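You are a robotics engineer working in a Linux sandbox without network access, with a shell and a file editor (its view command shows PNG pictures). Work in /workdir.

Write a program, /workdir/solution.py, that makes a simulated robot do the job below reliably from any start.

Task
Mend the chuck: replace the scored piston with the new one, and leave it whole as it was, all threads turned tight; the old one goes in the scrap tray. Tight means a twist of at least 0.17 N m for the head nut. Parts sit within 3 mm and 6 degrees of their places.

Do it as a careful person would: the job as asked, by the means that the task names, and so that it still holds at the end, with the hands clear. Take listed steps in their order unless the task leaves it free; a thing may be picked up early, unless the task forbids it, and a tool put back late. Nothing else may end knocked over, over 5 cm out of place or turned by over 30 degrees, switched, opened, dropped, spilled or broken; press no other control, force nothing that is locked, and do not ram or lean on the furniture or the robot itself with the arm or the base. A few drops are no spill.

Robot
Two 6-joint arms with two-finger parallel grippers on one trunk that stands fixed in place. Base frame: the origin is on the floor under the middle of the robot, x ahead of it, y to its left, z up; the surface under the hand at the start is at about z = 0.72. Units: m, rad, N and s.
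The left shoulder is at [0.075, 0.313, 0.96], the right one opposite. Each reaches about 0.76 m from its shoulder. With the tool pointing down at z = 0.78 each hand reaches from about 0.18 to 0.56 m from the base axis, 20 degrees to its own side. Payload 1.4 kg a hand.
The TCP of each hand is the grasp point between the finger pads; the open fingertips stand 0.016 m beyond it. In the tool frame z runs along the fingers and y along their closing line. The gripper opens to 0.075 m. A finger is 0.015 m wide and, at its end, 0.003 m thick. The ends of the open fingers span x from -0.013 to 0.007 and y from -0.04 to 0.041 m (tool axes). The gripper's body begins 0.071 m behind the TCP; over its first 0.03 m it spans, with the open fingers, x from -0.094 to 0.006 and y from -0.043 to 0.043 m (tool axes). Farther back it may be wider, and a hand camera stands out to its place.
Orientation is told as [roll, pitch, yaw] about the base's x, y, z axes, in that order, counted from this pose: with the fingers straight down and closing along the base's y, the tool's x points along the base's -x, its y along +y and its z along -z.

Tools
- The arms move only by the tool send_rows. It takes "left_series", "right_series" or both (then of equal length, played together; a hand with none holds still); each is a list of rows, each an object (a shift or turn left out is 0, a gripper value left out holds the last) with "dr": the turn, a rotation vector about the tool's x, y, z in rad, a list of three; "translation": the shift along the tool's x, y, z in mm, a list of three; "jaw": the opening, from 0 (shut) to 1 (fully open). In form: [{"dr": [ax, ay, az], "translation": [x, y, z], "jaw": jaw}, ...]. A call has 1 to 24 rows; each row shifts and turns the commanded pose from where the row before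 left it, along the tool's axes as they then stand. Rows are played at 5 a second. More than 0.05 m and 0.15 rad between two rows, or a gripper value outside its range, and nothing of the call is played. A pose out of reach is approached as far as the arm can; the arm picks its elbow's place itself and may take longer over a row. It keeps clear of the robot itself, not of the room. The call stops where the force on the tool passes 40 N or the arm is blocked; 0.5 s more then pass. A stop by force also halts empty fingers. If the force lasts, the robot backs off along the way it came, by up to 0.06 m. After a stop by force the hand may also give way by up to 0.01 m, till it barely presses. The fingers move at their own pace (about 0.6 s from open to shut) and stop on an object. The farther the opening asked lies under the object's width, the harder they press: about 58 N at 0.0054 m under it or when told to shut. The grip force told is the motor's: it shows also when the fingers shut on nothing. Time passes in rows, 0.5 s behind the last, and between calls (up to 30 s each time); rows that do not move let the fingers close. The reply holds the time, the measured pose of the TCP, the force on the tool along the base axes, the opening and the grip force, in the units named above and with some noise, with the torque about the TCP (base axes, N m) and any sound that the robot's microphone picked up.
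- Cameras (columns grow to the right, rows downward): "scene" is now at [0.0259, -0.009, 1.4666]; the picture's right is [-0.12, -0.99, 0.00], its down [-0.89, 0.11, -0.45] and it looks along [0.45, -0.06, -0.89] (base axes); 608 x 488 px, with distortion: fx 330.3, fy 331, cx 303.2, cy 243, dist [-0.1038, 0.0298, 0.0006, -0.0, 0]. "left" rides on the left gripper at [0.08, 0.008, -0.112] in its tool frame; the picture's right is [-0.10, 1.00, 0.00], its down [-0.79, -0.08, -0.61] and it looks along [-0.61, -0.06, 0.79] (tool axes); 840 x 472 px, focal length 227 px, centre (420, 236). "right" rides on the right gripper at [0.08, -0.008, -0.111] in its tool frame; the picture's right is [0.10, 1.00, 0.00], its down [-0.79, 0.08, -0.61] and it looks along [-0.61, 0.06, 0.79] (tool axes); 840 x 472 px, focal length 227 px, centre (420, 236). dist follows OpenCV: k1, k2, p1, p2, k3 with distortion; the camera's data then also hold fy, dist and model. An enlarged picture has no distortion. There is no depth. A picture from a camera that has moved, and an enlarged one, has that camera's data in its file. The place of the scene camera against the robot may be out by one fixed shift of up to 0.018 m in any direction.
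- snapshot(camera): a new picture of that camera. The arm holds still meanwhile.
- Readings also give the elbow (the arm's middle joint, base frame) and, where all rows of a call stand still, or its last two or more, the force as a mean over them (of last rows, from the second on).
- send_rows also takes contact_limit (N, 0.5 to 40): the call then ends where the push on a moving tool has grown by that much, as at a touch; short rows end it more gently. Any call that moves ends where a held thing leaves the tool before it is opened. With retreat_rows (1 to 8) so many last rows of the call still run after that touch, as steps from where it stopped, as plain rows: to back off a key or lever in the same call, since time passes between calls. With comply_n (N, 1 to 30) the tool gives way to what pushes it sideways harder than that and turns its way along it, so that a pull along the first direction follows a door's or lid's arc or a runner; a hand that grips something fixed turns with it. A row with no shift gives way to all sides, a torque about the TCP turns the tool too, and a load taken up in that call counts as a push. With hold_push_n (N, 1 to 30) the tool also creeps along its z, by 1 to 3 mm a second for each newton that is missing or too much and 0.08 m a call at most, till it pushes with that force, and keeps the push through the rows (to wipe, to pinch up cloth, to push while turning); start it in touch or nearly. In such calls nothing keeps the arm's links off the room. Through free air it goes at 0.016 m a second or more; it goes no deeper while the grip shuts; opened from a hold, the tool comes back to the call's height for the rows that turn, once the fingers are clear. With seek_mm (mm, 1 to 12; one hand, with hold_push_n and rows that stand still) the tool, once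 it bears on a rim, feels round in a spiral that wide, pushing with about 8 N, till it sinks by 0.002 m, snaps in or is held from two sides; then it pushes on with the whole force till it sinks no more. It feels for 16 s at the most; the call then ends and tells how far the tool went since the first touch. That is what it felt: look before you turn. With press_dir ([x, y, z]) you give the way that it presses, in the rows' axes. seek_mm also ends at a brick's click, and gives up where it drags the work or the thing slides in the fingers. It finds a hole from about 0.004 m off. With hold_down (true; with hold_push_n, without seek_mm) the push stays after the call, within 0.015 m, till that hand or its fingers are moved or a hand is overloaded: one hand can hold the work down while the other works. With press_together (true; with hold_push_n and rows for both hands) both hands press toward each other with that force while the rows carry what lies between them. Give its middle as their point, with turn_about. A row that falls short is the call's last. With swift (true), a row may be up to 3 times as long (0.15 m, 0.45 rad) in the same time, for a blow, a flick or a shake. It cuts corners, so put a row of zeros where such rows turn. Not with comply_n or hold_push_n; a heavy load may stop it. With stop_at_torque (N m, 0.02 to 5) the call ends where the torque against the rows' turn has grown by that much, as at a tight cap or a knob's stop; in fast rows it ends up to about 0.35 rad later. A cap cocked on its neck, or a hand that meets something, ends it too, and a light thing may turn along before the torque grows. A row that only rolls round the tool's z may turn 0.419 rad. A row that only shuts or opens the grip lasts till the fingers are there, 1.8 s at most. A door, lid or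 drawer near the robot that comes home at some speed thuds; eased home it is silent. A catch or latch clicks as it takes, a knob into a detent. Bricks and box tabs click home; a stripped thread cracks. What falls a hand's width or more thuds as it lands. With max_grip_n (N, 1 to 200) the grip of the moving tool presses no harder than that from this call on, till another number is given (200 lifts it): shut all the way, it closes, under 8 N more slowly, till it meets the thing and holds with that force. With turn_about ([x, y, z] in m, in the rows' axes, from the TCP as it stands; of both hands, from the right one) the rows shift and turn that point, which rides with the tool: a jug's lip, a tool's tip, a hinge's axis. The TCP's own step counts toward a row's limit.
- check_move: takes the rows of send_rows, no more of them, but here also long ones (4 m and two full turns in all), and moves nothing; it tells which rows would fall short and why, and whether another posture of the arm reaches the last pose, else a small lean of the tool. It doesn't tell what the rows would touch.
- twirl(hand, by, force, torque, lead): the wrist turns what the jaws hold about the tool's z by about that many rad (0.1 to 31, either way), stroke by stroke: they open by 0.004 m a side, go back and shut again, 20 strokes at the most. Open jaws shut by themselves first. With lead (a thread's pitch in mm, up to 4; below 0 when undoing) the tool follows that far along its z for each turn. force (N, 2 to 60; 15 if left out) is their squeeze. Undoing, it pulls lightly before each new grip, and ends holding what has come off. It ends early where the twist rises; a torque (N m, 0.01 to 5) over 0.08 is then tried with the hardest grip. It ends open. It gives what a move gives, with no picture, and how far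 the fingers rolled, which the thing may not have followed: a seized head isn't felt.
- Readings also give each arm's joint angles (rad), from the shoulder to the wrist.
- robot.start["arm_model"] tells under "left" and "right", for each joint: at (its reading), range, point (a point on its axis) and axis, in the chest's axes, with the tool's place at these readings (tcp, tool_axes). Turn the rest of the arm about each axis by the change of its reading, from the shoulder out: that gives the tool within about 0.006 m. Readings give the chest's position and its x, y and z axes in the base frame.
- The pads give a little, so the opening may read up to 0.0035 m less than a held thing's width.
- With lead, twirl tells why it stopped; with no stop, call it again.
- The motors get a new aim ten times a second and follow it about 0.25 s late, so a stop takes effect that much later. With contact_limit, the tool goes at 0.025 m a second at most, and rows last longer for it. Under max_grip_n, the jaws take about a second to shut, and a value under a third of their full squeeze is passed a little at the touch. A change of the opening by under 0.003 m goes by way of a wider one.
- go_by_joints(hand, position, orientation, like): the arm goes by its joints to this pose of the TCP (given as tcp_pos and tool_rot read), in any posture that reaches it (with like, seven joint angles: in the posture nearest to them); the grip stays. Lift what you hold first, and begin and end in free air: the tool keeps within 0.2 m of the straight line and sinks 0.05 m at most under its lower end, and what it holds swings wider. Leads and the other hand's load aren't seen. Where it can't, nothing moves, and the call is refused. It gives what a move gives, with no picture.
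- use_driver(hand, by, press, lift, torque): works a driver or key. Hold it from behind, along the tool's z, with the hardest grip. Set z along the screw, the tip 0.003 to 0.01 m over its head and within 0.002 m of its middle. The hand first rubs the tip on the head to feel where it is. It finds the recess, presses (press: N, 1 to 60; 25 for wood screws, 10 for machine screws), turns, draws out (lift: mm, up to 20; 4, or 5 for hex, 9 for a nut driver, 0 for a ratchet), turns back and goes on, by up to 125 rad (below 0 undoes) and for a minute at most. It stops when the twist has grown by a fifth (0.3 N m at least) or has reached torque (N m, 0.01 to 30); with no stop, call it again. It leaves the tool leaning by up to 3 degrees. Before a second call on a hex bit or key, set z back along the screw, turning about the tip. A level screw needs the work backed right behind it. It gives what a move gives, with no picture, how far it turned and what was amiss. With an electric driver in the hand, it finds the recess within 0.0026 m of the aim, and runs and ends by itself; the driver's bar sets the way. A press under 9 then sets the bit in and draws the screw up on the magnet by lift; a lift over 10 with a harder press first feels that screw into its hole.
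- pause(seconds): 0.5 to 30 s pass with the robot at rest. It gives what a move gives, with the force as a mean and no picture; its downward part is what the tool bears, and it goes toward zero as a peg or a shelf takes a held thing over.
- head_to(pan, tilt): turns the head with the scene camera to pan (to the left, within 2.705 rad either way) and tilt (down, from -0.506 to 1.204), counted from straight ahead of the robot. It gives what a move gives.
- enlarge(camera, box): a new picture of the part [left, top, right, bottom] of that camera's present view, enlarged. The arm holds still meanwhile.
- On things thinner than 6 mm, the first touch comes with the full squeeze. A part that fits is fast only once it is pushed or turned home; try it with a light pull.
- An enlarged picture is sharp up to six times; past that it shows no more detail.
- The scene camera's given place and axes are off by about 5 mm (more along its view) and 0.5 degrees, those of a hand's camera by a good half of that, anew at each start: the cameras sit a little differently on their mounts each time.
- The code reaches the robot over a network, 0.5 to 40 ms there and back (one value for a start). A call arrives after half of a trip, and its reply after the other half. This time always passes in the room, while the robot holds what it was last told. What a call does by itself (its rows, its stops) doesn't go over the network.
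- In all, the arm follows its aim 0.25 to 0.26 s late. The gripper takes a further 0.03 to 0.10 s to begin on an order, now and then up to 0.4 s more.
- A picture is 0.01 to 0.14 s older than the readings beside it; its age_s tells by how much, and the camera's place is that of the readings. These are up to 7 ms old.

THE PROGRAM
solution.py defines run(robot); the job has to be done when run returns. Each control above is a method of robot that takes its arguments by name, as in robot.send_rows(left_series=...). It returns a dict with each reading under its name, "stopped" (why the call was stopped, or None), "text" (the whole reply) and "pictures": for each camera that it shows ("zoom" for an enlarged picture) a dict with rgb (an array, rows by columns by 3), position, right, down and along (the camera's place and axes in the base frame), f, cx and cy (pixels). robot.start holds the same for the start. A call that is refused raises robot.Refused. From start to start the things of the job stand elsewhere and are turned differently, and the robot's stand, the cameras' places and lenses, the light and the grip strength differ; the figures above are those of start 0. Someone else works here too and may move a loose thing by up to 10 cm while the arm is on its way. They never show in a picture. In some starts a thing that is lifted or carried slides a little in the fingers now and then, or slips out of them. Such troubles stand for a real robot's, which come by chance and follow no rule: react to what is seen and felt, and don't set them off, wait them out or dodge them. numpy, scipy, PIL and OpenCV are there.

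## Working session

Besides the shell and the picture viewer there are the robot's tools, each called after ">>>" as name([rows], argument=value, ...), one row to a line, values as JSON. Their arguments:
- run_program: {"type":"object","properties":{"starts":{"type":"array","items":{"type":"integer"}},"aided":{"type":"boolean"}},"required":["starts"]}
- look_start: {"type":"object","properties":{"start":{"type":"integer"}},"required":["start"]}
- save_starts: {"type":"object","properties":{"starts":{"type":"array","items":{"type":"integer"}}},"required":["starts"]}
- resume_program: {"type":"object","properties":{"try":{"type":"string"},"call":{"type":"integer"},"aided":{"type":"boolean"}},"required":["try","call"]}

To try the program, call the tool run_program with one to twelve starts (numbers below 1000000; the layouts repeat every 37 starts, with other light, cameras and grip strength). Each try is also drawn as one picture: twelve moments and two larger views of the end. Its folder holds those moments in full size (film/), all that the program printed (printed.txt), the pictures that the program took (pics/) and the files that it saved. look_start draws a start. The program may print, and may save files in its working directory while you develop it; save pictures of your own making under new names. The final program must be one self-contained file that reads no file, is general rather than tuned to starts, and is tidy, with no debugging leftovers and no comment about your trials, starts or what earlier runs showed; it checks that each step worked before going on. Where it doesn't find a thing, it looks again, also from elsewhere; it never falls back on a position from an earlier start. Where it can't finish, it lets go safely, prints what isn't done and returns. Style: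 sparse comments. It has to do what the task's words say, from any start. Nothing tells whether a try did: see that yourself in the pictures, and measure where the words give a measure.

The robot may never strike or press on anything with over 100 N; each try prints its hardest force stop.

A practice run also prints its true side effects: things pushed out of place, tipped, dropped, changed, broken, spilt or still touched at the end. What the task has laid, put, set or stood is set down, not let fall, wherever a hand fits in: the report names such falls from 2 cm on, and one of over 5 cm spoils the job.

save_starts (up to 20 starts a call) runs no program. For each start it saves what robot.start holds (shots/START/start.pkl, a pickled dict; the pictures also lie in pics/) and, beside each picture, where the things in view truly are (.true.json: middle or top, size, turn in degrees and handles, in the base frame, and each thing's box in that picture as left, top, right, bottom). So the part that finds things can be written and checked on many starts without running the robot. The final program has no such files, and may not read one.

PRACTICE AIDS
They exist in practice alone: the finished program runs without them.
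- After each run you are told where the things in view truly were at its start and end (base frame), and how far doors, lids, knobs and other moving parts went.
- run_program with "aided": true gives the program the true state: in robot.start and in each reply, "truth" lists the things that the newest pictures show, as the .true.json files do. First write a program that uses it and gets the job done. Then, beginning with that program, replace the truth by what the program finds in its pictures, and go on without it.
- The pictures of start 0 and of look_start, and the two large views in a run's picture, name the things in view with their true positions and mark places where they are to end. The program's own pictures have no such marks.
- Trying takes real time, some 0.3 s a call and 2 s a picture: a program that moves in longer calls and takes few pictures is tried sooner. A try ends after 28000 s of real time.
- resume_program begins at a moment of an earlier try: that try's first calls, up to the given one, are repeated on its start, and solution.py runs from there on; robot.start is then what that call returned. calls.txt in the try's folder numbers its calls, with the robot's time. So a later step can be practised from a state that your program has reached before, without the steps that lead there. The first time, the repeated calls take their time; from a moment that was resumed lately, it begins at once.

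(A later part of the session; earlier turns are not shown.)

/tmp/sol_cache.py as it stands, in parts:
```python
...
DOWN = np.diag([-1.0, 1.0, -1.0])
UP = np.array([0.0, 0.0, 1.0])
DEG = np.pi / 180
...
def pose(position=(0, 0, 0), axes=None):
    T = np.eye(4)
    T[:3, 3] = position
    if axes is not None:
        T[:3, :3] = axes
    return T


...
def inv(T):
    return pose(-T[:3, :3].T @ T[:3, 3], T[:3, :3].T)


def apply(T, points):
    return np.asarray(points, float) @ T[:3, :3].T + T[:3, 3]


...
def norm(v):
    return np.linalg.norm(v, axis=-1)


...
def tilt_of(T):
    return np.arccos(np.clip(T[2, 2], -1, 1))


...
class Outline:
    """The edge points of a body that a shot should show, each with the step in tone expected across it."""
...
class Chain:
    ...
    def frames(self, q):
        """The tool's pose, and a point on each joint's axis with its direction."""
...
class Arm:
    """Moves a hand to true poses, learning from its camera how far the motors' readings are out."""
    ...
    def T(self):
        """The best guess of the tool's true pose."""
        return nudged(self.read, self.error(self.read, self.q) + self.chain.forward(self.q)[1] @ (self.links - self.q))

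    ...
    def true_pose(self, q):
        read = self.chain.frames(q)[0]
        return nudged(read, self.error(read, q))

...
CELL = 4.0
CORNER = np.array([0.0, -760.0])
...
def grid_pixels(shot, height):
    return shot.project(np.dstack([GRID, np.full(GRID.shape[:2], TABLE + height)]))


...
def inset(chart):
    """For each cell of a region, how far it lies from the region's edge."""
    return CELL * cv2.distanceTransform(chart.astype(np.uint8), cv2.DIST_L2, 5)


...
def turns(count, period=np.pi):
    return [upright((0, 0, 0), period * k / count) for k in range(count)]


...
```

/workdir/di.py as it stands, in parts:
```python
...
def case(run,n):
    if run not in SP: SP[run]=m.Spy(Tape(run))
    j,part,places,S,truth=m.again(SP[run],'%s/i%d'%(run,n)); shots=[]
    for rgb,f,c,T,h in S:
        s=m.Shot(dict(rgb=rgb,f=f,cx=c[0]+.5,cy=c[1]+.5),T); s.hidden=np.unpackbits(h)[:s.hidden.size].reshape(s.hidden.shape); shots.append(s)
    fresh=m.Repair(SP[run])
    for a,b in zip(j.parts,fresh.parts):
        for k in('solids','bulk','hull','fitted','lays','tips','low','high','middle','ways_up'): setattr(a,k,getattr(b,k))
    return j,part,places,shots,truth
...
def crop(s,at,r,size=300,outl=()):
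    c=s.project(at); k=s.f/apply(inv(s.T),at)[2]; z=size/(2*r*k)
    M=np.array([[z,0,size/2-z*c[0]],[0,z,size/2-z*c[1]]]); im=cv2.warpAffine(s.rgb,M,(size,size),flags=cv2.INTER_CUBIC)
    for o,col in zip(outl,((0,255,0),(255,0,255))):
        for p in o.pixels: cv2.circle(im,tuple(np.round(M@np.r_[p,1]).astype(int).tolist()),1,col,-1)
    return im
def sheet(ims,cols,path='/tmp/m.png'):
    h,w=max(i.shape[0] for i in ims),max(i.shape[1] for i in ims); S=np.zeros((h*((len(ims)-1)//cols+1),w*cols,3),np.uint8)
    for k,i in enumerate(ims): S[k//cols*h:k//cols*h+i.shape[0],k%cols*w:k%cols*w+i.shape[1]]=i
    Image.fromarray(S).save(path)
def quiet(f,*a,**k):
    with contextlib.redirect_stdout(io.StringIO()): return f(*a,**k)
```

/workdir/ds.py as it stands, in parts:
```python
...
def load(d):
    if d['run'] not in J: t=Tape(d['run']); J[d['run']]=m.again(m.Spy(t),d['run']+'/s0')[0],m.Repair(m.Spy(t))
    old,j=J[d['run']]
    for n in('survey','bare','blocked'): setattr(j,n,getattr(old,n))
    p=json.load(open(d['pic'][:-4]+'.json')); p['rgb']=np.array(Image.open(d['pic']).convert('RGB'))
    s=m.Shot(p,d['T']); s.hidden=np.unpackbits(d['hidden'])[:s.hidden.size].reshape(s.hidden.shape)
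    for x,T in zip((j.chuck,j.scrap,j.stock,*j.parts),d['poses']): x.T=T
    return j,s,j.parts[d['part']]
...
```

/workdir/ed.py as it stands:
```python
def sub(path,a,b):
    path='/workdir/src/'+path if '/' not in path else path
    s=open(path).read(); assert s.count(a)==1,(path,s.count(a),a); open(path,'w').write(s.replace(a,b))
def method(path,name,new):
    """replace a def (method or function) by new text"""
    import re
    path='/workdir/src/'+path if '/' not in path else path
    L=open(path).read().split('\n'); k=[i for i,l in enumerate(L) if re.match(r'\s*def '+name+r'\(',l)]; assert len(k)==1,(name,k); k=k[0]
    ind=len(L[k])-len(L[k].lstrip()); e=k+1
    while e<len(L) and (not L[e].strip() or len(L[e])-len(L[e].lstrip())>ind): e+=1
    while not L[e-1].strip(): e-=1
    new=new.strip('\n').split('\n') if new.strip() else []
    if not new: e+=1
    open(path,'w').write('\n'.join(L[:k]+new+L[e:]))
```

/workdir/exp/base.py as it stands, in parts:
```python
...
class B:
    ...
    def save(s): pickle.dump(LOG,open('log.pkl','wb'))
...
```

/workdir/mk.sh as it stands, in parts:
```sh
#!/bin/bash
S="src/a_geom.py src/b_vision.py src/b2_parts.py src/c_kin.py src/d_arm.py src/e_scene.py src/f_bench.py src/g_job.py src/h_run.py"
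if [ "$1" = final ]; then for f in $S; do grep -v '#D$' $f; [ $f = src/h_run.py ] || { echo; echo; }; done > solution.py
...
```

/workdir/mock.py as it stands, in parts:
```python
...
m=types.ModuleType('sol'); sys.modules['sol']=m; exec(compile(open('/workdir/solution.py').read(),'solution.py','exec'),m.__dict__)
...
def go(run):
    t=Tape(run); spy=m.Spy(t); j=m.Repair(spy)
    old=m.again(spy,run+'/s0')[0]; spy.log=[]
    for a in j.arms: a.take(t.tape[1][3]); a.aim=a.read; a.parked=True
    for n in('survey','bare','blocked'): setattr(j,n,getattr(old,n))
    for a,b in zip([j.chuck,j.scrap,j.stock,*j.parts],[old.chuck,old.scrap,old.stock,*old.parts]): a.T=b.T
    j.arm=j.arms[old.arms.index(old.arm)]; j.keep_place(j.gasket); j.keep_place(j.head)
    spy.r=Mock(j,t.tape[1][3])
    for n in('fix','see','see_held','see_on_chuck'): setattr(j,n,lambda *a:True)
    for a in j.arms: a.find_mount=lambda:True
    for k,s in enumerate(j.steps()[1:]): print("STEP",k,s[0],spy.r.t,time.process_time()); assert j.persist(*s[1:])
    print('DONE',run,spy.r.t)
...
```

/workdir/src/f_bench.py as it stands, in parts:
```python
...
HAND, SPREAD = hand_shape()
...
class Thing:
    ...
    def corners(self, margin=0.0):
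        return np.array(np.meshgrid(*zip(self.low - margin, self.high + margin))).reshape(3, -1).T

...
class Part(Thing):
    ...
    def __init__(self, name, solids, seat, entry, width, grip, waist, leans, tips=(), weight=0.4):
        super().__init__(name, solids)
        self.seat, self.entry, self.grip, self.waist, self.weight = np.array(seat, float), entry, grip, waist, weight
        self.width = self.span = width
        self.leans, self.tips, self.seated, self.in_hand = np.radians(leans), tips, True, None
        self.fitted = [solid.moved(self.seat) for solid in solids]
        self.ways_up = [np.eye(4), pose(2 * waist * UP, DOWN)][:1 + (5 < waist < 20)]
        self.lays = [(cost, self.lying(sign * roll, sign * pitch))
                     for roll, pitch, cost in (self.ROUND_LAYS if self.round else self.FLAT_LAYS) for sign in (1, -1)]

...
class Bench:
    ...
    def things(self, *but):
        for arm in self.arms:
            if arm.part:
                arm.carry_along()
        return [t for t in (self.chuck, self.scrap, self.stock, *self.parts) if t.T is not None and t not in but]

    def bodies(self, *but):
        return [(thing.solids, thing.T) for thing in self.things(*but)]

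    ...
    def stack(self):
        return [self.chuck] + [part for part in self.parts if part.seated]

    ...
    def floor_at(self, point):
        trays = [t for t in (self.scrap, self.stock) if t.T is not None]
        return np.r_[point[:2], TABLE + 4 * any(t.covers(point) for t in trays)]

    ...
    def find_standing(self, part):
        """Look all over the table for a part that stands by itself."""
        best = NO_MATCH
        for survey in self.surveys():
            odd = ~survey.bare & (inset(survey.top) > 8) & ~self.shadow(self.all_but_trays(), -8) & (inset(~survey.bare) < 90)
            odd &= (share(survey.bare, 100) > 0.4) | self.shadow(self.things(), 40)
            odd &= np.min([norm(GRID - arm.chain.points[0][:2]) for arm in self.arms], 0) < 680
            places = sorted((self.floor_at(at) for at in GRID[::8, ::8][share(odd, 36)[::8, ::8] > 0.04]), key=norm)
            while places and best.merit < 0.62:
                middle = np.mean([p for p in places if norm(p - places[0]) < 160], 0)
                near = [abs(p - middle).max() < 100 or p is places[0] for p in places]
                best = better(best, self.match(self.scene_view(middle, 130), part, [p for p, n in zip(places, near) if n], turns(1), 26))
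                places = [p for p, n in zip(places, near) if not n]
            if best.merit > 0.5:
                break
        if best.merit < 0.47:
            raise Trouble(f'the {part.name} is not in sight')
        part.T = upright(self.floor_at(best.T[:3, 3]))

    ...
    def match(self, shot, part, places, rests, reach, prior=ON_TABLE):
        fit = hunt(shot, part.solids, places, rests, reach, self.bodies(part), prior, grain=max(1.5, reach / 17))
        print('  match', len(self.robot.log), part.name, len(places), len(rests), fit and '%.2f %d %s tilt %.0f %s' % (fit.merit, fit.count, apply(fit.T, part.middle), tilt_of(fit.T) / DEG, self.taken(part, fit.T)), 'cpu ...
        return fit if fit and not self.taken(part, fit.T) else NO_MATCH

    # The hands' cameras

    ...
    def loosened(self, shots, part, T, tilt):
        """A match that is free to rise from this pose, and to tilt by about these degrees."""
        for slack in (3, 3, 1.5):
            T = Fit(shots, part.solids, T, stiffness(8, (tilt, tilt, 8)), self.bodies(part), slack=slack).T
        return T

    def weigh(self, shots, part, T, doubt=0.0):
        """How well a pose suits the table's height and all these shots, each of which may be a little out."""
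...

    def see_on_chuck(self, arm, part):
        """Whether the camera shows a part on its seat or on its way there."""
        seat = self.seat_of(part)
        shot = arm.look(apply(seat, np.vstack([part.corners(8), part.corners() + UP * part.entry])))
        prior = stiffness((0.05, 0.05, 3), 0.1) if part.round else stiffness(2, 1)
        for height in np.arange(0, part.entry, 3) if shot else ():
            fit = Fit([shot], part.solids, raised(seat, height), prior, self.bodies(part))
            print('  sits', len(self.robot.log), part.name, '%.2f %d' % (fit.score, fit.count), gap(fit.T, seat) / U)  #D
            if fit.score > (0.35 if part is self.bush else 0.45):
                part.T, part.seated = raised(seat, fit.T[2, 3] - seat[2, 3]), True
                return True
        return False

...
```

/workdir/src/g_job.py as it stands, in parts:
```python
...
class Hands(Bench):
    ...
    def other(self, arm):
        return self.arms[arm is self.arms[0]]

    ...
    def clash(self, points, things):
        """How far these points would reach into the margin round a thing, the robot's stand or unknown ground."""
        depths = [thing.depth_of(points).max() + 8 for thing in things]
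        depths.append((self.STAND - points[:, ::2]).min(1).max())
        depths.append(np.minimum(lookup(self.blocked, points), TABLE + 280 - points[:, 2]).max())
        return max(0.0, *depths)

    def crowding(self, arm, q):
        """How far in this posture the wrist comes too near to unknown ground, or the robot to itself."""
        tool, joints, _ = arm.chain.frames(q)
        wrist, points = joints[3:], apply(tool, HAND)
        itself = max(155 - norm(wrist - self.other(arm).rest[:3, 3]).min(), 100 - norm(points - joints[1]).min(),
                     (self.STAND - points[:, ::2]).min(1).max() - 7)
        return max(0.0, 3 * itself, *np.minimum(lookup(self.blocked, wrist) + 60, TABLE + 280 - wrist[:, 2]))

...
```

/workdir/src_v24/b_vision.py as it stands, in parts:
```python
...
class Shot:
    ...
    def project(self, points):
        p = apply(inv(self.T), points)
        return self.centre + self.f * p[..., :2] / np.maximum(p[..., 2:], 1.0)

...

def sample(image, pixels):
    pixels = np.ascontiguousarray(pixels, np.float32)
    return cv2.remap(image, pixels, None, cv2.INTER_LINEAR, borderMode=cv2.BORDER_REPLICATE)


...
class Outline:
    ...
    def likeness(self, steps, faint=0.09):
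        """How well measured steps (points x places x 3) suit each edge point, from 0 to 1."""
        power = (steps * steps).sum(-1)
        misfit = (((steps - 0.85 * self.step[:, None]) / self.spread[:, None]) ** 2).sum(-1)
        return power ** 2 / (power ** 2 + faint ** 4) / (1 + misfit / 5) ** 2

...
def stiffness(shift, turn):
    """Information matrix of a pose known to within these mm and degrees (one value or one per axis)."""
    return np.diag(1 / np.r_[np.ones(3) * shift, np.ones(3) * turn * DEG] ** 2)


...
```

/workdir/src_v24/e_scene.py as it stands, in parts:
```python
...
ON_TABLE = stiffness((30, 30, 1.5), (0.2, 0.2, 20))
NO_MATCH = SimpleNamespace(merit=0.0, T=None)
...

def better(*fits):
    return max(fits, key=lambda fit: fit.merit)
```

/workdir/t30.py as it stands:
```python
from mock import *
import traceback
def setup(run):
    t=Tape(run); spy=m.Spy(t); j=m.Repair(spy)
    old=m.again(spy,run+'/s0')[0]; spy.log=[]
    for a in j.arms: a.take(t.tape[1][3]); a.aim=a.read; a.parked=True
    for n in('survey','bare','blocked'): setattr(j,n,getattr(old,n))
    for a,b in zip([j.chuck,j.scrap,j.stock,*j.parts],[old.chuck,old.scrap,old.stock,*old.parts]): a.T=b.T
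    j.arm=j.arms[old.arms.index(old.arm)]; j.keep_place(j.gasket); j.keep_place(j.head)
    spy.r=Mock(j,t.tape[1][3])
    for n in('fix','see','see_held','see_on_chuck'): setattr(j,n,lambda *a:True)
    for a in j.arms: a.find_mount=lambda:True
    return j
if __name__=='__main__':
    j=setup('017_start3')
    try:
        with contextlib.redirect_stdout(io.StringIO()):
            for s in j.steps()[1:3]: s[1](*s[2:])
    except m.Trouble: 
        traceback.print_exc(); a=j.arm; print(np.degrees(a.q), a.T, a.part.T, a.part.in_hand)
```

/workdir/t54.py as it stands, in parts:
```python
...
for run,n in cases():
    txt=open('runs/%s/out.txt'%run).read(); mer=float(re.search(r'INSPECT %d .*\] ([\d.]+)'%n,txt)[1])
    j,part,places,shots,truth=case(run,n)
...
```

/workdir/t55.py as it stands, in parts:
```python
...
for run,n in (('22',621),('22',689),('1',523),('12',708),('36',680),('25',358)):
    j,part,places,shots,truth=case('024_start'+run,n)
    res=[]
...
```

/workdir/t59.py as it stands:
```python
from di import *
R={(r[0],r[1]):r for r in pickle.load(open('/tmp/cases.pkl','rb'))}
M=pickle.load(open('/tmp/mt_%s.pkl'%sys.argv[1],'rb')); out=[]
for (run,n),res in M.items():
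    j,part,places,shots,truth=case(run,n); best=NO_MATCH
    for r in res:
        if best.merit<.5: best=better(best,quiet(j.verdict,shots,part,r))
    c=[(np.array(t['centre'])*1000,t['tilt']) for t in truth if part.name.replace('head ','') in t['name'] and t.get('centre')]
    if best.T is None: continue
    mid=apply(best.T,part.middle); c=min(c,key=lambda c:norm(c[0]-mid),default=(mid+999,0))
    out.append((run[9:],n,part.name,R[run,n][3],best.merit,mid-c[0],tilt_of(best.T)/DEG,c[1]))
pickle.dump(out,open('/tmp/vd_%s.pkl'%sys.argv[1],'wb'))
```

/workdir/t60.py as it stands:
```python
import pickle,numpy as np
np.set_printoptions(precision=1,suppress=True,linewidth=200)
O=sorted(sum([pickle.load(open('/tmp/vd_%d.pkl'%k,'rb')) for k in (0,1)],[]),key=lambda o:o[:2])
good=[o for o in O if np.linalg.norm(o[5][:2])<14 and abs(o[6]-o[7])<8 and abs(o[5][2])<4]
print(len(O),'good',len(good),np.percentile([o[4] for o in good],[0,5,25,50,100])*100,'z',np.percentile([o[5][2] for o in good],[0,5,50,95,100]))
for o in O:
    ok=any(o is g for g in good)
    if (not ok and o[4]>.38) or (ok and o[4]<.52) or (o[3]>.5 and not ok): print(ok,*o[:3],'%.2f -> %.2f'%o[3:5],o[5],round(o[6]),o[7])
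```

```bash
cd /workdir && cat > t61.py <<'E'
from di import *
M={**pickle.load(open('/tmp/mt_0.pkl','rb')),**pickle.load(open('/tmp/mt_1.pkl','rb'))}; ims=[]
for a in sys.argv[1:]:
    run,n=a.split(':'); run='024_start'+run; n=int(n); j,part,places,shots,truth=case(run,n)
    c=[(np.array(t['centre'])*1000,t['tilt']) for t in truth if part.name.replace('head ','') in t['name'] and t.get('centre')]; c=min(c,key=lambda c:norm(c[0]-np.mean(places,0)))
    print(a,part.name,c,'chuck',j.chuck.T[:2,3]); print('  ',*['%.2f %s %.0f;'%(f.merit,apply(f.T,part.middle),tilt_of(f.T)/DEG) for f in M[run,n][0] if f.T is not None])
    txt=[l.strip() for l in open('runs/%s/out.txt'%run) if l.startswith('  fix') and n-14<int(l.split()[1])<=n]; print('  ',*[' '.join(t.split()[2:4])+';' for t in txt])
    f=max(M[run,n][0],key=lambda f:f.merit)
    ims+=[crop(s,apply(f.T,part.middle),45,240,[Outline(s,part.solids,f.T)]) for s in shots]
sheet(ims,6)
E
python3 t61.py 0:247 12:283 12:428 25:606 25:616 36:303 36:436 5:151 5:161 9:363
```

```text
0:247 head nut (array([349.,  87., 733.]), 90) chuck [430.4 184. ]
   0.56 [341.5  89.4 729.3] 54; 0.51 [342.1  88.1 732.1] 54; 0.43 [338.9  91.9 732.4] 90;
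   0.74 122; 0.67 925; 0.70 835;
12:283 head nut (array([372.,  34., 729.]), 0) chuck [482.8 131.1]
   0.45 [365.9  39.5 732.4] 54; 0.36 [366.7  41.2 731.2] 54; 0.43 [362.1  39.4 733.9] 90;
   0.75 852; 0.70 184; 0.69 815; 0.73 847;
12:428 head nut (array([565., 227., 733.]), 90) chuck [482.8 131.1]
   0.62 [561.7 227.6 730.4] 54; 0.57 [564.5 222.3 734.1] 90; 0.57 [556.8 226.1 730. ] 54;
   0.66 546; 0.77 113; 0.73 793;
25:606 new piston (array([424., 201., 742.]), 0) chuck [483.7 132.4]
   0.48 [423.6 220.  737.7] 180; 0.26 [457.6 245.  744.7] 180; 0.32 [443.  208.9 732.7] 90;
   0.68 426; 0.69 310; 0.66 656;
25:616 new piston (array([424., 201., 742.]), 0) chuck [483.7 132.4]
   0.50 [418.7 217.7 733.6] 180; 0.50 [408.7 210.8 734.9] 180;
   0.66 656; 0.66 569; 0.70 419; 0.64 576;
36:303 head nut (array([572., 334., 733.]), 90) chuck [487.3 223.6]
   0.57 [576.6 333.2 726.4] 90; 0.52 [572.2 329.6 729.9] 54;
   0.66 862; 0.71 528; 0.73 184; 0.72 404;
36:436 head nut (array([572., 334., 733.]), 90) chuck [487.3 223.6]
   0.53 [571.  324.2 733.2] 90; 0.55 [571.7 328.9 729.4] 90;
   0.66 862; 0.71 523; 0.73 174; 0.72 406;
5:151 head nut (array([434., 351., 733.]), 90) chuck [535.  230.9]
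   0.46 [437.2 357.7 729.3] 54; 0.53 [433.4 356.8 733.2] 54; 0.52 [434.  354.5 732.8] 54;
   0.68 935; 0.74 316; 0.70 839;
5:161 head nut (array([434., 351., 733.]), 90) chuck [535.  230.9]
   0.63 [434.4 353.5 730.7] 90; 0.54 [435.8 350.3 733.9] 0; 0.52 [437.  353.6 731.1] 54;
   0.70 839; 0.67 866; 0.74 403; 0.69 879;
9:363 scored piston (array([420., 164., 732.]), 90) chuck [484.7 124.3]
   0.45 [423.1 188.6 732.2] 90; 0.30 [425.2 195.2 731.4] 90;
   0.69 634; 0.69 562; 0.72 446; 0.69 588;
```

View /tmp/m.png

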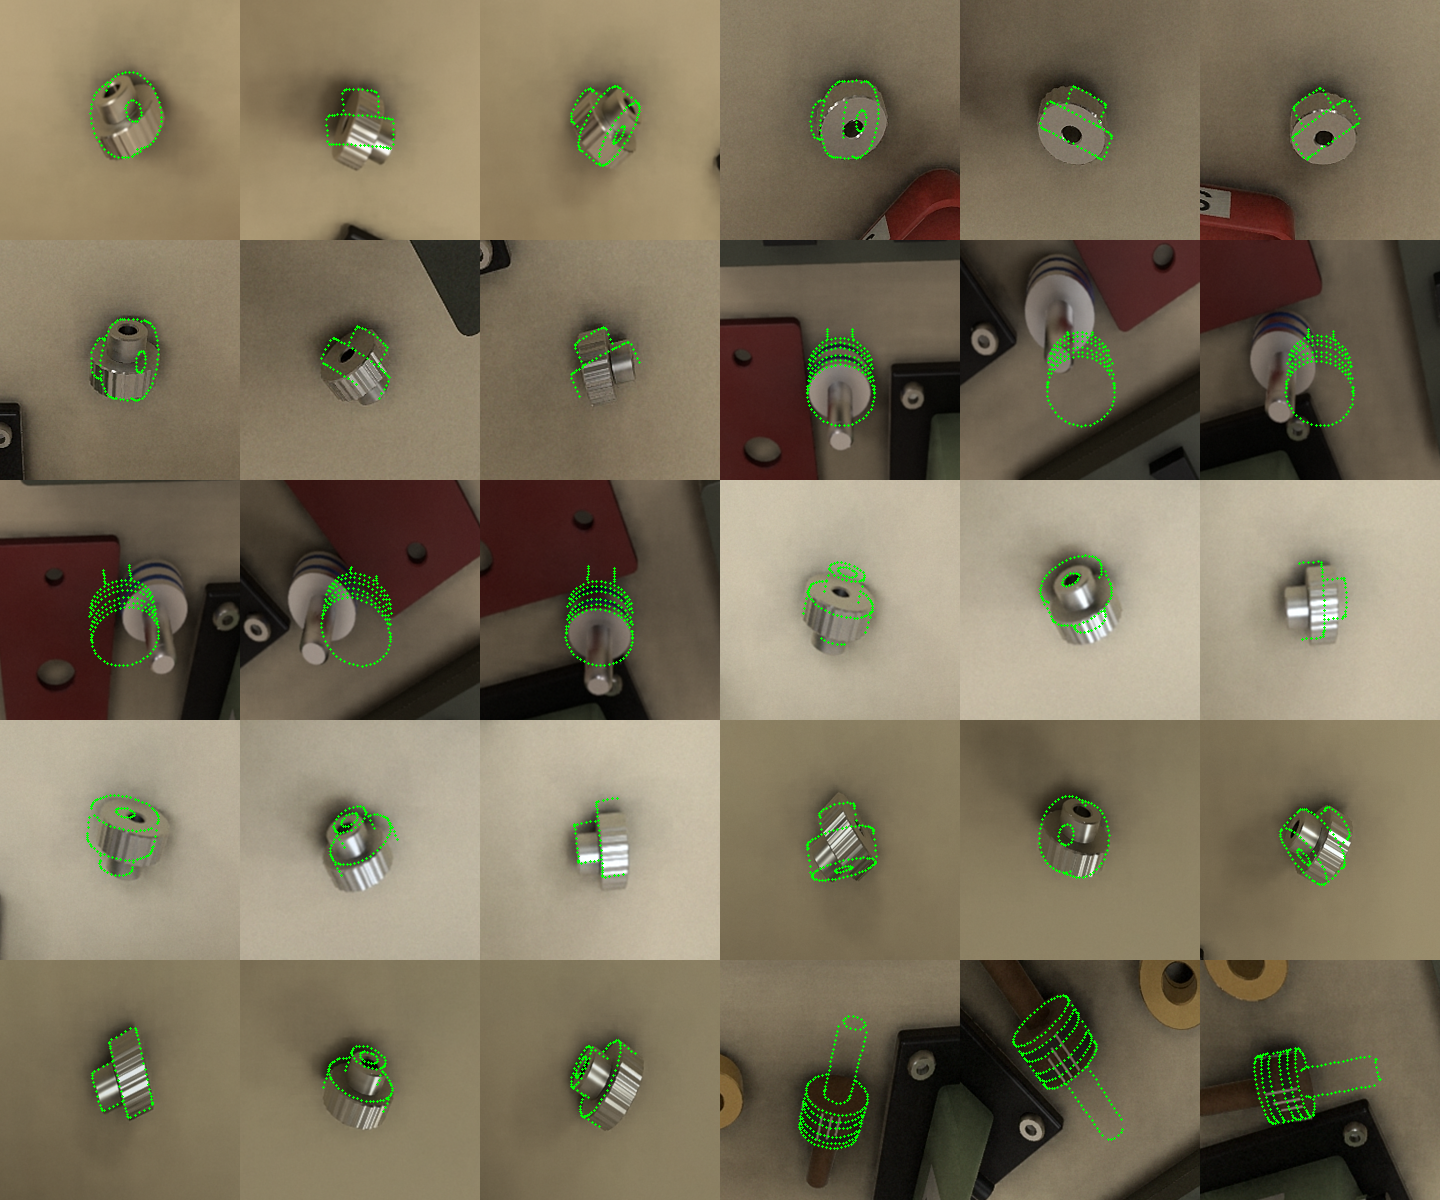

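```bash
cd /workdir && python3 - <<'E'
exec(open('ed.py').read())
method('b_vision.py','scan','''
    def scores(self, shot, shifts, stride):
        """Mean likeness for each of these shifts of the whole outline, which lie about a stride apart."""
        soft = shot.soft(0.4 * stride)
        at = self.pixels.astype(np.float32)[:, None] + shifts.astype(np.float32)
        aside = (self.normal * (1.5 + 0.5 * stride)).astype(np.float32)[:, None]
        return self.likeness(sample(soft, at + aside) - sample(soft, at - aside)).mean(0)

    def scan(self, shot, reach, stride):
        shifts = lattice(reach, stride)
        return shifts, self.scores(shot, shifts, stride)
''')
sub('b_vision.py',"def sample(image, pixels):",'''def lattice(reach, stride):
    steps = np.arange(-(reach // stride), reach // stride + 1) * stride
    points = np.stack(np.meshgrid(steps, steps), -1).reshape(-1, 2)
    return points[norm(points) <= reach]


def sample(image, pixels):''')
sub('e_scene.py',"def better(*fits):",'''def agreed(shots, solids, poses, reach, others):
    """Of these poses, each slid on its level to where it suits all shots together, the best few."""
    grain, found = max(1.5, reach / 17), []
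    moves = np.pad(lattice(reach, grain), ((0, 0), (0, 1)))
    for T in poses:
        total, count = np.zeros(len(moves)), 30
        for shot in shots:
            outline = Outline(shot, solids, T, others)
            if len(outline.points):
                middle = apply(T, outline.points.mean(0))
                stride = max(2, int(grain * shot.f / apply(inv(shot.T), middle)[2]))
                total += len(outline.points) * outline.scores(shot, shot.project(middle + moves) - shot.project(middle), stride)
                count += len(outline.points)
        found.append((total.max() / count, pose(moves[total.argmax()]) @ T))
    return [T for _, T in sorted(found, key=lambda item: -item[0])[:5]]


def better(*fits):''')
method('f_bench.py','verdict','''
    def verdict(self, shots, part, poses):
        """The one of these poses that suits all shots best; tilted only where that is clearly better."""
        return better(NO_MATCH, *[self.weigh(shots, part, self.loosened(shots, part, T, tilt), doubt)
                                  for T in poses if T is not None for tilt, doubt in ((0.01, 0.0), (8, 0.05))])
''')
sub('f_bench.py',"""        self.ways_up = [np.eye(4), pose(2 * waist * UP, DOWN)][:1 + (5 < waist < 20)]
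""","")
sub('g_job.py',"""        best = NO_MATCH
        for rests, prior in ((part.rests(), ON_TABLE), (part.rests(propped=True), stiffness(15, 8))):
            if best.merit < 0.5:
                best = better(best, self.verdict(shots, part, [self.match(shot, part, places, rests, 0.45 * part.size + 10, prior) for shot in shots]))
""","""        lying, reach = [pose(place) @ rest for place in places for rest in part.rests()], 0.45 * part.size + 10
        best = self.verdict(shots, part, agreed(shots, part.solids, lying, reach, self.bodies(part)))
        for rests, prior in ((part.rests(), ON_TABLE), (part.rests(propped=True), stiffness(15, 8))):
            if best.merit < 0.55:
                best = better(best, self.verdict(shots, part, [self.match(shot, part, places, rests, reach, prior).T for shot in shots]))
""")
E
sed -i "s/,'ways_up')/)/" di.py; ./mk.sh exp/e10.py
python3 - <<'E'
s=open('/workdir/t59.py').read()
s=s.replace("best=NO_MATCH\n","best=first=quiet(j.verdict,shots,part,agreed(shots,part.solids,[pose(p)@r for p in places for r in part.rests()],.45*part.size+10,j.bodies(part)))\n").replace("<.5: best=better(best,quiet(j.verdict,shots,part,r))","<.55: best=better(best,quiet(j.verdict,shots,part,[f.T for f in r]))").replace("c[1]))\npickle","c[1],first.merit))\npickle")
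open('/workdir/t59.py','w').write(s)
s=open('/workdir/t60.py').read()
s=s.replace("(ok and o[4]<.52)","(ok and o[8]<.55)").replace("round(o[6]),o[7])","round(o[6]),o[7],'first %.2f'%o[8])")
open('/workdir/t60.py','w').write(s)
E
export OMP_NUM_THREADS=1; time (python3 t59.py 0 & python3 t59.py 1; wait); python3 t60.py
```

```text
Still running in the background as job /tmp/bash_jobs.1000/b4e29d2cb442 (pid 10202).
```

```bash
cat /tmp/bash_jobs.1000/b4e29d2cb442/std*
```

```text
real	10m13.059s
user	18m36.348s
sys	0m4.373s
154 good 93 [46.3 57.7 62.6 65.7 72.6] z [-3.7 -1.1 -0.2  0.5  1.5]
True 0 207 head nut 0.60 -> 0.60 [-5.5  5.9 -1.1] 90 90 first 0.45
False 12 233 head nut 0.40 -> 0.39 [-12.    7.2   0.4] 90 53 first 0.03
False 12 428 head nut 0.55 -> 0.54 [-3.4  0.5 -2.6] 54 90 first 0.54
True 12 471 head nut 0.65 -> 0.65 [-1.9  3.6 -0.4] 90 90 first 0.52
False 25 606 new piston 0.62 -> 0.27 [ 14.9   3.3 -10.9] 90 0 first 0.27
False 25 616 new piston 0.64 -> 0.38 [ -6.    6.1 -20.9] 180 0 first 0.25
True 34 291 head nut 0.44 -> 0.46 [ 0.2 11.1 -1.4] 90 90 first 0.39
False 5 161 head nut 0.61 -> 0.47 [ 2.4  3.1 -3.8] 54 90 first 0.46
True 5 635 scored piston 0.57 -> 0.54 [-0.7  3.4  0.2] 0 0 first 0.54
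True 9 120 head nut 0.52 -> 0.57 [-0.7 -4.5  0.7] 2 0 first 0.52
False 9 363 scored piston 0.47 -> 0.47 [ 3.2 24.5  0.1] 90 90 first 0.46
```

```bash
cd /workdir && cat > t61.py <<'E'
from di import *
ims=[]
for a in sys.argv[1:]:
    run,n=a.split(':'); run='024_start'+run; n=int(n); j,part,places,shots,truth=case(run,n)
    c=[(np.array(t['centre'])*1000,t['tilt']) for t in truth if part.name.replace('head ','') in t['name'] and t.get('centre')]; c=min(c,key=lambda c:norm(c[0]-np.mean(places,0)))
    print(a,part.name,c,'nearest place',min(norm(p[:2]-c[0][:2]) for p in places).round(),'reach',round(.45*part.size+10))
    for pl in (places,[j.floor_at(c[0])]):
        P=agreed(shots,part.solids,[pose(p)@r for p in pl for r in part.rests()],.45*part.size+10,j.bodies(part))
        f=quiet(j.verdict,shots,part,P); print('   %.2f %s %.0f'%(f.merit,apply(f.T,part.middle),tilt_of(f.T)/DEG),[round(tilt_of(T)/DEG) for T in P])
    ims+=[crop(s,apply(f.T,part.middle),45,240,[Outline(s,part.solids,f.T)]) for s in shots]
sheet(ims,6)
E
python3 t61.py 0:207 12:428 25:606 34:291 5:161 9:120 9:363 12:471
```

```text
0:207 head nut (array([387.,  28., 733.]), 90) nearest place 11.0 reach 21
   0.45 [385.6  33.3 728.8] 54 [54, 54, 90, 54, 180]
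   0.60 [381.5  33.9 731.9] 90 [54, 90, 54, 54, 90]
12:428 head nut (array([565., 227., 733.]), 90) nearest place 6.0 reach 21
   0.54 [561.6 227.5 730.4] 54 [54, 90, 54, 90, 54]
   0.52 [561.7 227.4 730.2] 54 [54, 90, 54, 54, 54]
25:606 new piston (array([424., 201., 742.]), 0) nearest place 37.0 reach 25
   0.27 [438.9 204.3 731.1] 90 [104, 90, 104, 90, 104]
   0.68 [422.5 205.2 741.5] 0 [0, 90, 104, 90, 90]
34:291 head nut (array([377., 432., 733.]), 90) nearest place 34.0 reach 21
   0.39 [378.3 443.8 730.7] 90 [90, 90, 54, 180, 54]
   0.60 [370.  438.9 731.6] 90 [90, 0, 54, 54, 54]
5:161 head nut (array([434., 351., 733.]), 90) nearest place 18.0 reach 21
   0.46 [436.3 354.3 729.3] 54 [54, 180, 54, 54, 54]
   0.61 [433.9 354.1 733.2] 90 [54, 90, 54, 54, 54]
9:120 head nut (array([523.,  -2., 733.]), 0) nearest place 29.0 reach 21
   0.52 [522.1  -6.6 733.7] 1 [54, 54, 54, 54, 54]
   0.57 [522.1  -6.5 733.7] 0 [0, 54, 54, 54, 54]
9:363 scored piston (array([420., 164., 732.]), 90) nearest place 58.0 reach 25
   0.46 [423.1 188.6 732.2] 90 [104, 90, 104, 90, 0]
   0.63 [419.5 161.2 732.1] 90 [90, 104, 104, 90, 104]
12:471 head nut (array([542., 224., 733.]), 90) nearest place 11.0 reach 21
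   0.52 [544.6 227.9 728.5] 54 [54, 54, 54, 54, 54]
   0.51 [544.6 227.7 728.1] 54 [54, 54, 54, 90, 54]
```

View /tmp/m.png

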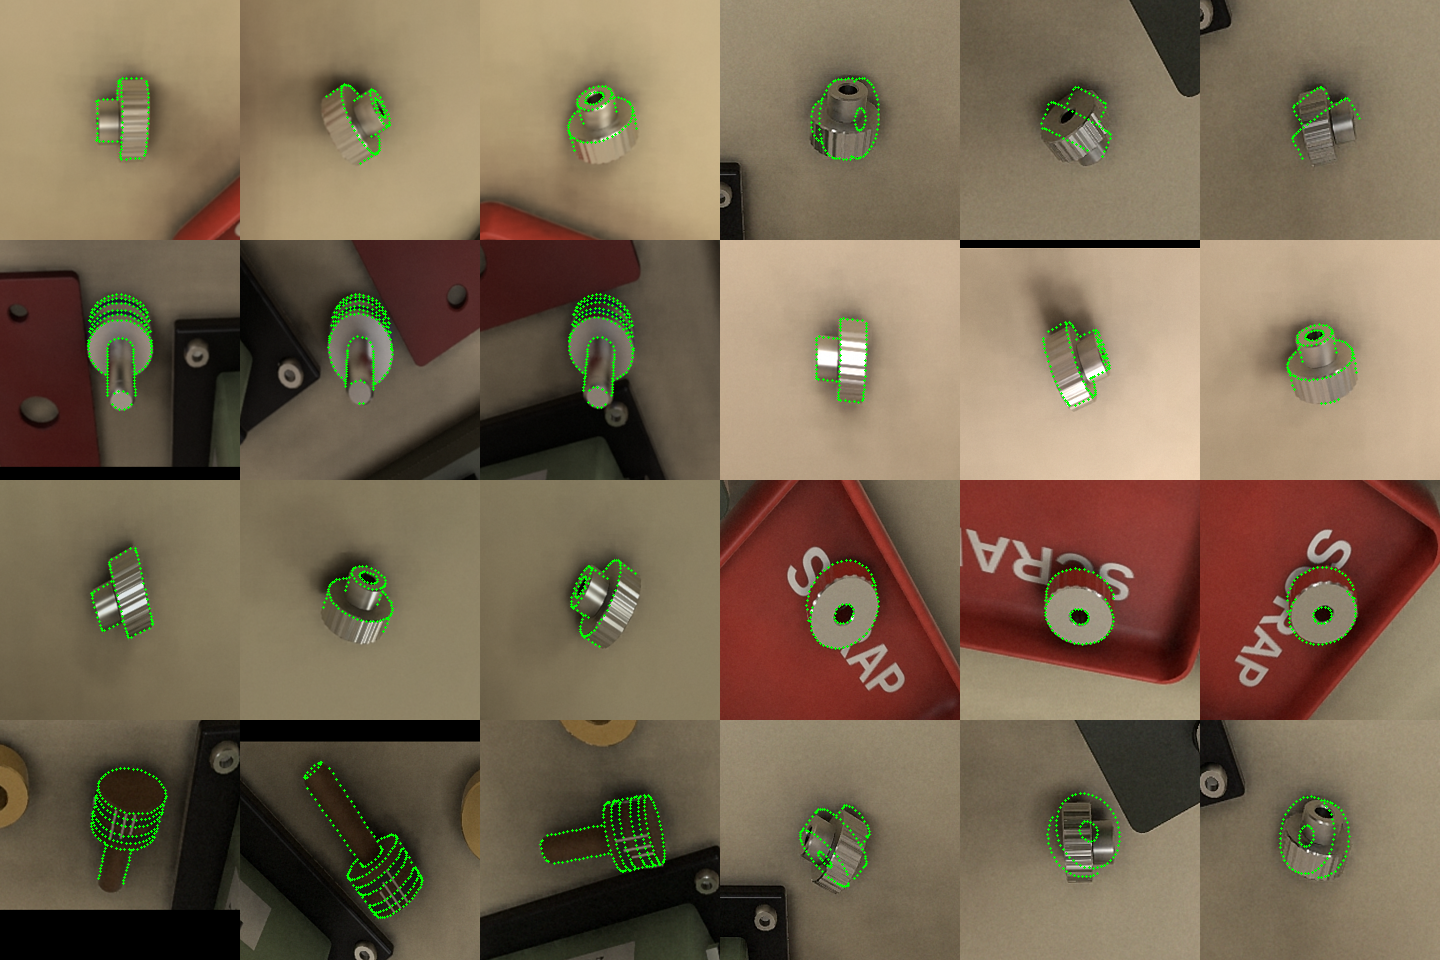

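```bash
cd /workdir && python3 - <<'E'
exec(open('ed.py').read())
sub('g_job.py',"""        lying, reach = [pose(place) @ rest for place in places for rest in part.rests()], 0.45 * part.size + 10
        best = self.verdict(shots, part, agreed(shots, part.solids, lying, reach, self.bodies(part)))
        for rests, prior in ((part.rests(), ON_TABLE), (part.rests(propped=True), stiffness(15, 8))):
            if best.merit < 0.55:
                best = better(best, self.verdict(shots, part, [self.match(shot, part, places, rests, reach, prior).T for shot in shots]))
""","""        best = self.make_out(shots, part, places)  #D
""")
sub('g_job.py',"""time.process_time())  #D
        return best

    def search""","""time.process_time()); return best  #D
        return self.make_out(shots, part, places)

    def search""")
sub('f_bench.py',"    def see_on_chuck(",'''    def make_out(self, shots, part, places):
        """How a part lies near one of these places: on the floor there or, failing that, on or against something."""
        best, near, reach = NO_MATCH, places, 0.45 * part.size + 10
        for turn in turns(3, 20 * DEG):
            lying = [pose(place) @ turn @ rest for place in near for rest in part.rests()]
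            best = better(best, self.verdict(shots, part, agreed(shots, part.solids, lying, reach, self.bodies(part))))
            near = [self.floor_at(apply(best.T, part.middle))] if best.merit > 0.22 else []
        for rests, prior in ((part.rests(), ON_TABLE), (part.rests(propped=True), stiffness(15, 8))):
            if best.merit < 0.55:
                best = better(best, self.verdict(shots, part, [self.match(shot, part, places, rests, reach, prior).T for shot in shots]))
        return best

    def see_on_chuck(''')
s=open('/workdir/t59.py').read()
a=s.index("best=first="); b=s.index("    c=[(np")
s=s[:a]+"it=iter(sum(res,[])+[NO_MATCH]*6); used=[]; j.match=lambda *a:(used.append(1),next(it))[1]\n    best=quiet(j.make_out,shots,part,places); first=SimpleNamespace(merit=0 if used else best.merit)\n"+s[b:]
open('/workdir/t59.py','w').write(s)
E
./mk.sh exp/e10.py; export OMP_NUM_THREADS=1; (python3 t59.py 0 & python3 t59.py 1; wait; python3 t60.py) > /tmp/o60.txt 2>&1
```

```text
Still running in the background as job /tmp/bash_jobs.1000/2e96a3523884 (pid 10291).
```

```bash
cd /workdir && cat /tmp/o60.txt; python3 - <<'E'
for f in('mock.py','t30.py'):
    s=open(f).read()
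    if 'signed' not in s:
        s=s.replace("    for a,b in zip([j.chuck","    if j.blocked.min()>=0: fr=cv2.morphologyEx((j.blocked<=0).astype(np.uint8),cv2.MORPH_CLOSE,np.ones((5,5),np.uint8))>0; j.blocked=inset(~fr)-inset(fr) # signed\n    for a,b in zip([j.chuck")
        open(f,'w').write(s)
E
cat > mocks.sh <<'E'
export OMP_NUM_THREADS=1
printf '%s\n' "$@" | xargs -P2 -I{} sh -c 'python3 mock.py {} > /tmp/mock_{}.txt 2>&1'
for r in "$@"; do f=/tmp/mock_$r.txt; echo $r $(tail -1 $f | cut -c1-80) troubles $(grep -c Trouble $f) oor $(grep -c MOCK $f) spots $(grep -c spot $f) clash $(grep travel $f | awk '{print $(NF-1)}' | sort -n | tail -3 | tr '\n' ' ') bring $(grep BRING $f | awk '{printf "%.0f/%.0f ", $(NF-2), $(NF-1)}'); done
E
timeout 570 bash mocks.sh 017_start11 017_start19 020_start1 020_start23 020_start8 020_start16 017_start3 020_start35
```

```text
154 good 98 [54.9 58.7 62.9 66.1 72.9] z [-2.  -1.1 -0.2  0.5  1.5]
False 12 233 head nut 0.40 -> 0.39 [-12.    7.2   0.4] 90 53 first 0.00
False 5 161 head nut 0.61 -> 0.47 [ 2.4  3.1 -3.8] 54 90 first 0.00
True 5 635 scored piston 0.57 -> 0.55 [-0.7  3.4  0.2] 0 0 first 0.00
017_start11 DONE 017_start11 759.1000000000199 troubles 0 oor 0 spots 7 clash 3 3 185 bring 1/5 3/6 0/5 2/6 0/5 0/5
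017_start19 DONE 017_start19 749.2000000000183 troubles 0 oor 0 spots 7 clash 1 4 4 bring 0/5 2/6 0/5 1/6 0/5 1/5
020_start1 DONE 020_start1 718.2000000000139 troubles 0 oor 0 spots 7 clash 0 0 1 bring 0/5 2/6 0/5 4/6 0/5 3/5
020_start23 DONE 020_start23 876.3000000000361 troubles 0 oor 0 spots 8 clash 1 3 5 bring 3/5 3/7 1/6 2/7 0/5 0/5
020_start8 DONE 020_start8 877.8000000000393 troubles 0 oor 0 spots 9 clash 0 1 3 bring 0/5 3/7 1/6 2/7 0/5 1/5
020_start16 DONE 020_start16 650.7000000000066 troubles 0 oor 0 spots 7 clash 17 99 111 bring 2/5 3/6 1/5 1/6 0/5 0/5
017_start3 DONE 017_start3 619.900000000002 troubles 0 oor 0 spots 7 clash 2 5 31 bring 4/5 3/6 0/5 3/6 1/5 1/5
020_start35 DONE 020_start35 656.1000000000067 troubles 0 oor 0 spots 8 clash 0 0 3 bring 0/5 3/6 1/5 2/6 0/5 0/5
```

```bash
cd /workdir && sed -i 's/            if best.merit < 0.5:\n                best = better(best, self.inspect/X/' src/g_job.py && python3 - <<'E'
exec(open('ed.py').read())
sub('g_job.py',"            if best.merit < 0.5:\n","            if best.merit < 0.53:\n")
E
for r in 017_start11 020_start16 017_start3; do echo $r; grep -v "^ *$" /tmp/mock_$r.txt | awk '/travel|STEP/{ if($1=="travel" && $(NF-1)>15){print p; print $0} p=$0}'; done; grep travel runs/020_start16/out.txt | awk '$(NF-1)>15'; grep travel runs/017_start11/out.txt | awk '$(NF-1)>15'
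cat > t62.py <<'E'
from t30 import *
j=setup(sys.argv[1]); st=m.Arm.steer
def steer(a,path,**k):
    if len(path)>12:
        c=[j.crowding(a,q) for q in path]; d=[j.clash(apply(a.true_pose(q),HAND+SPREAD*a.width),()) for q in path]
        if max(c)>10 or max(d)>10:
            q=path[int(np.argmax(np.add(c,d)))]; T,P,_=a.chain.frames(q); print(a.side,'crowd',round(max(c)),'clash',round(max(d)),T[:3,3].round(),P[4].round(),'other %.0f base %.0f'%(norm(P[3:]-j.other(a).rest[:3,3]).min(),norm(apply(T,HAND)-P[1]).min()),file=sys.stderr)
    st(a,path,**k)
m.Arm.steer=steer
with contextlib.redirect_stdout(io.StringIO()):
    for s in j.steps()[1:]: s[1](*s[2:])
E
export OMP_NUM_THREADS=1; python3 t62.py 017_start11 2>/tmp/a & python3 t62.py 020_start16 2>/tmp/b; wait; cat /tmp/a; echo; cat /tmp/b
```

```text
017_start11
  travel right [ 303. -550.  886.] level 900.0 clash 3 15
  travel right [ 484. -119.  911.] level 1000.0 clash 185 28
020_start16
STEP 4 take off the gasket 257.199999999996 9.62920625
  travel left [531. 185. 849.] level 1000.0 clash 99 22
STEP 8 fit the guide bush 359.99999999999204 15.348489913
  travel left [575. 312. 769.] level 1000.0 clash 111 21
  travel left [575. 312. 769.] level 1000.0 clash 111 21
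  travel left [529. 185. 847.] level 1000.0 clash 17 23
017_start3
  travel left [ 359. -264.  802.] level 780.0 clash 0 11
  travel left [475. 238. 840.] level 1000.0 clash 31 49
  travel right [ 483. -119.  912.] level 900.0 clash 530 20
  spot gasket [137.42 -11.28   0.  ] 3.4
  spot jaw head [  68.97 -124.08    0.  ] 5.0
  spot gasket [ -15.08 -114.8     0.  ] 4.0
  spot jaw head [-143.05  -66.73    0.  ] 4.0
right crowd 0 clash 22 [ 430. -435.  995.] [ 494. -458. 1168.] other 793 base 295
```

```bash
cd /workdir && grep spot /tmp/mock_020_start16.txt; echo; grep spot runs/020_start16/out.txt; cat > t63.py <<'E'
from t30 import *
ims=[]
for run in sys.argv[1:]:
    with contextlib.redirect_stdout(io.StringIO()):
        j=setup(run)
        for s in j.steps()[1:6]: s[1](*s[2:])
    sh=j.survey.shot; px=grid_pixels(sh,0).astype(np.float32); im=cv2.resize(cv2.remap(sh.rgb,px[...,0],px[...,1],1),None,fx=3,fy=3)
    for ch,col in((j.bare,(0,255,0)),(j.blocked>0,(255,0,0))):
        b=cv2.resize(ch.astype(np.uint8),None,fx=3,fy=3,interpolation=0); cv2.drawContours(im,cv2.findContours(b,cv2.RETR_LIST,cv2.CHAIN_APPROX_NONE)[0],-1,col,1)
    for t in j.things(): cv2.polylines(im,[cv2.convexHull(((apply(t.T,t.corners())[:,1::-1]-CORNER[::-1])/CELL*3).astype(np.int32))],True,(0,0,255))
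    ims.append(im[::-1,::-1][100:650,100:850])
Image.fromarray(np.hstack(ims)).save('/tmp/m.png')
E
python3 t63.py 020_start16 020_start8
```

```text
  spot gasket [ -15.08 -114.8     0.  ] 4.0
  spot jaw head [-143.05  -66.73    0.  ] 4.0
  spot head nut [ 96.93 -98.86   0.  ] 6.3
  spot head nut [-207.07  -98.69    0.  ] 8.8
  spot jaw head [-143.05  -66.73    0.  ] 4.9
  spot guide bush [-126.99   45.26    0.  ] 10.3
  spot gasket [ -15.08 -114.8     0.  ] 4.0

  spot gasket [ -15.08 -114.8     0.  ] 4.0
  spot jaw head [-143.05  -66.73    0.  ] 4.0
  spot head nut [ 96.93 -98.86   0.  ] 3.7
  spot head nut [-207.07  -98.69    0.  ] 6.6
  spot jaw head [-143.05  -66.73    0.  ] 5.0
  spot guide bush [ 160.91 -130.9     0.  ] 7.1
  spot gasket [ -15.08 -114.8     0.  ] 4.0
```

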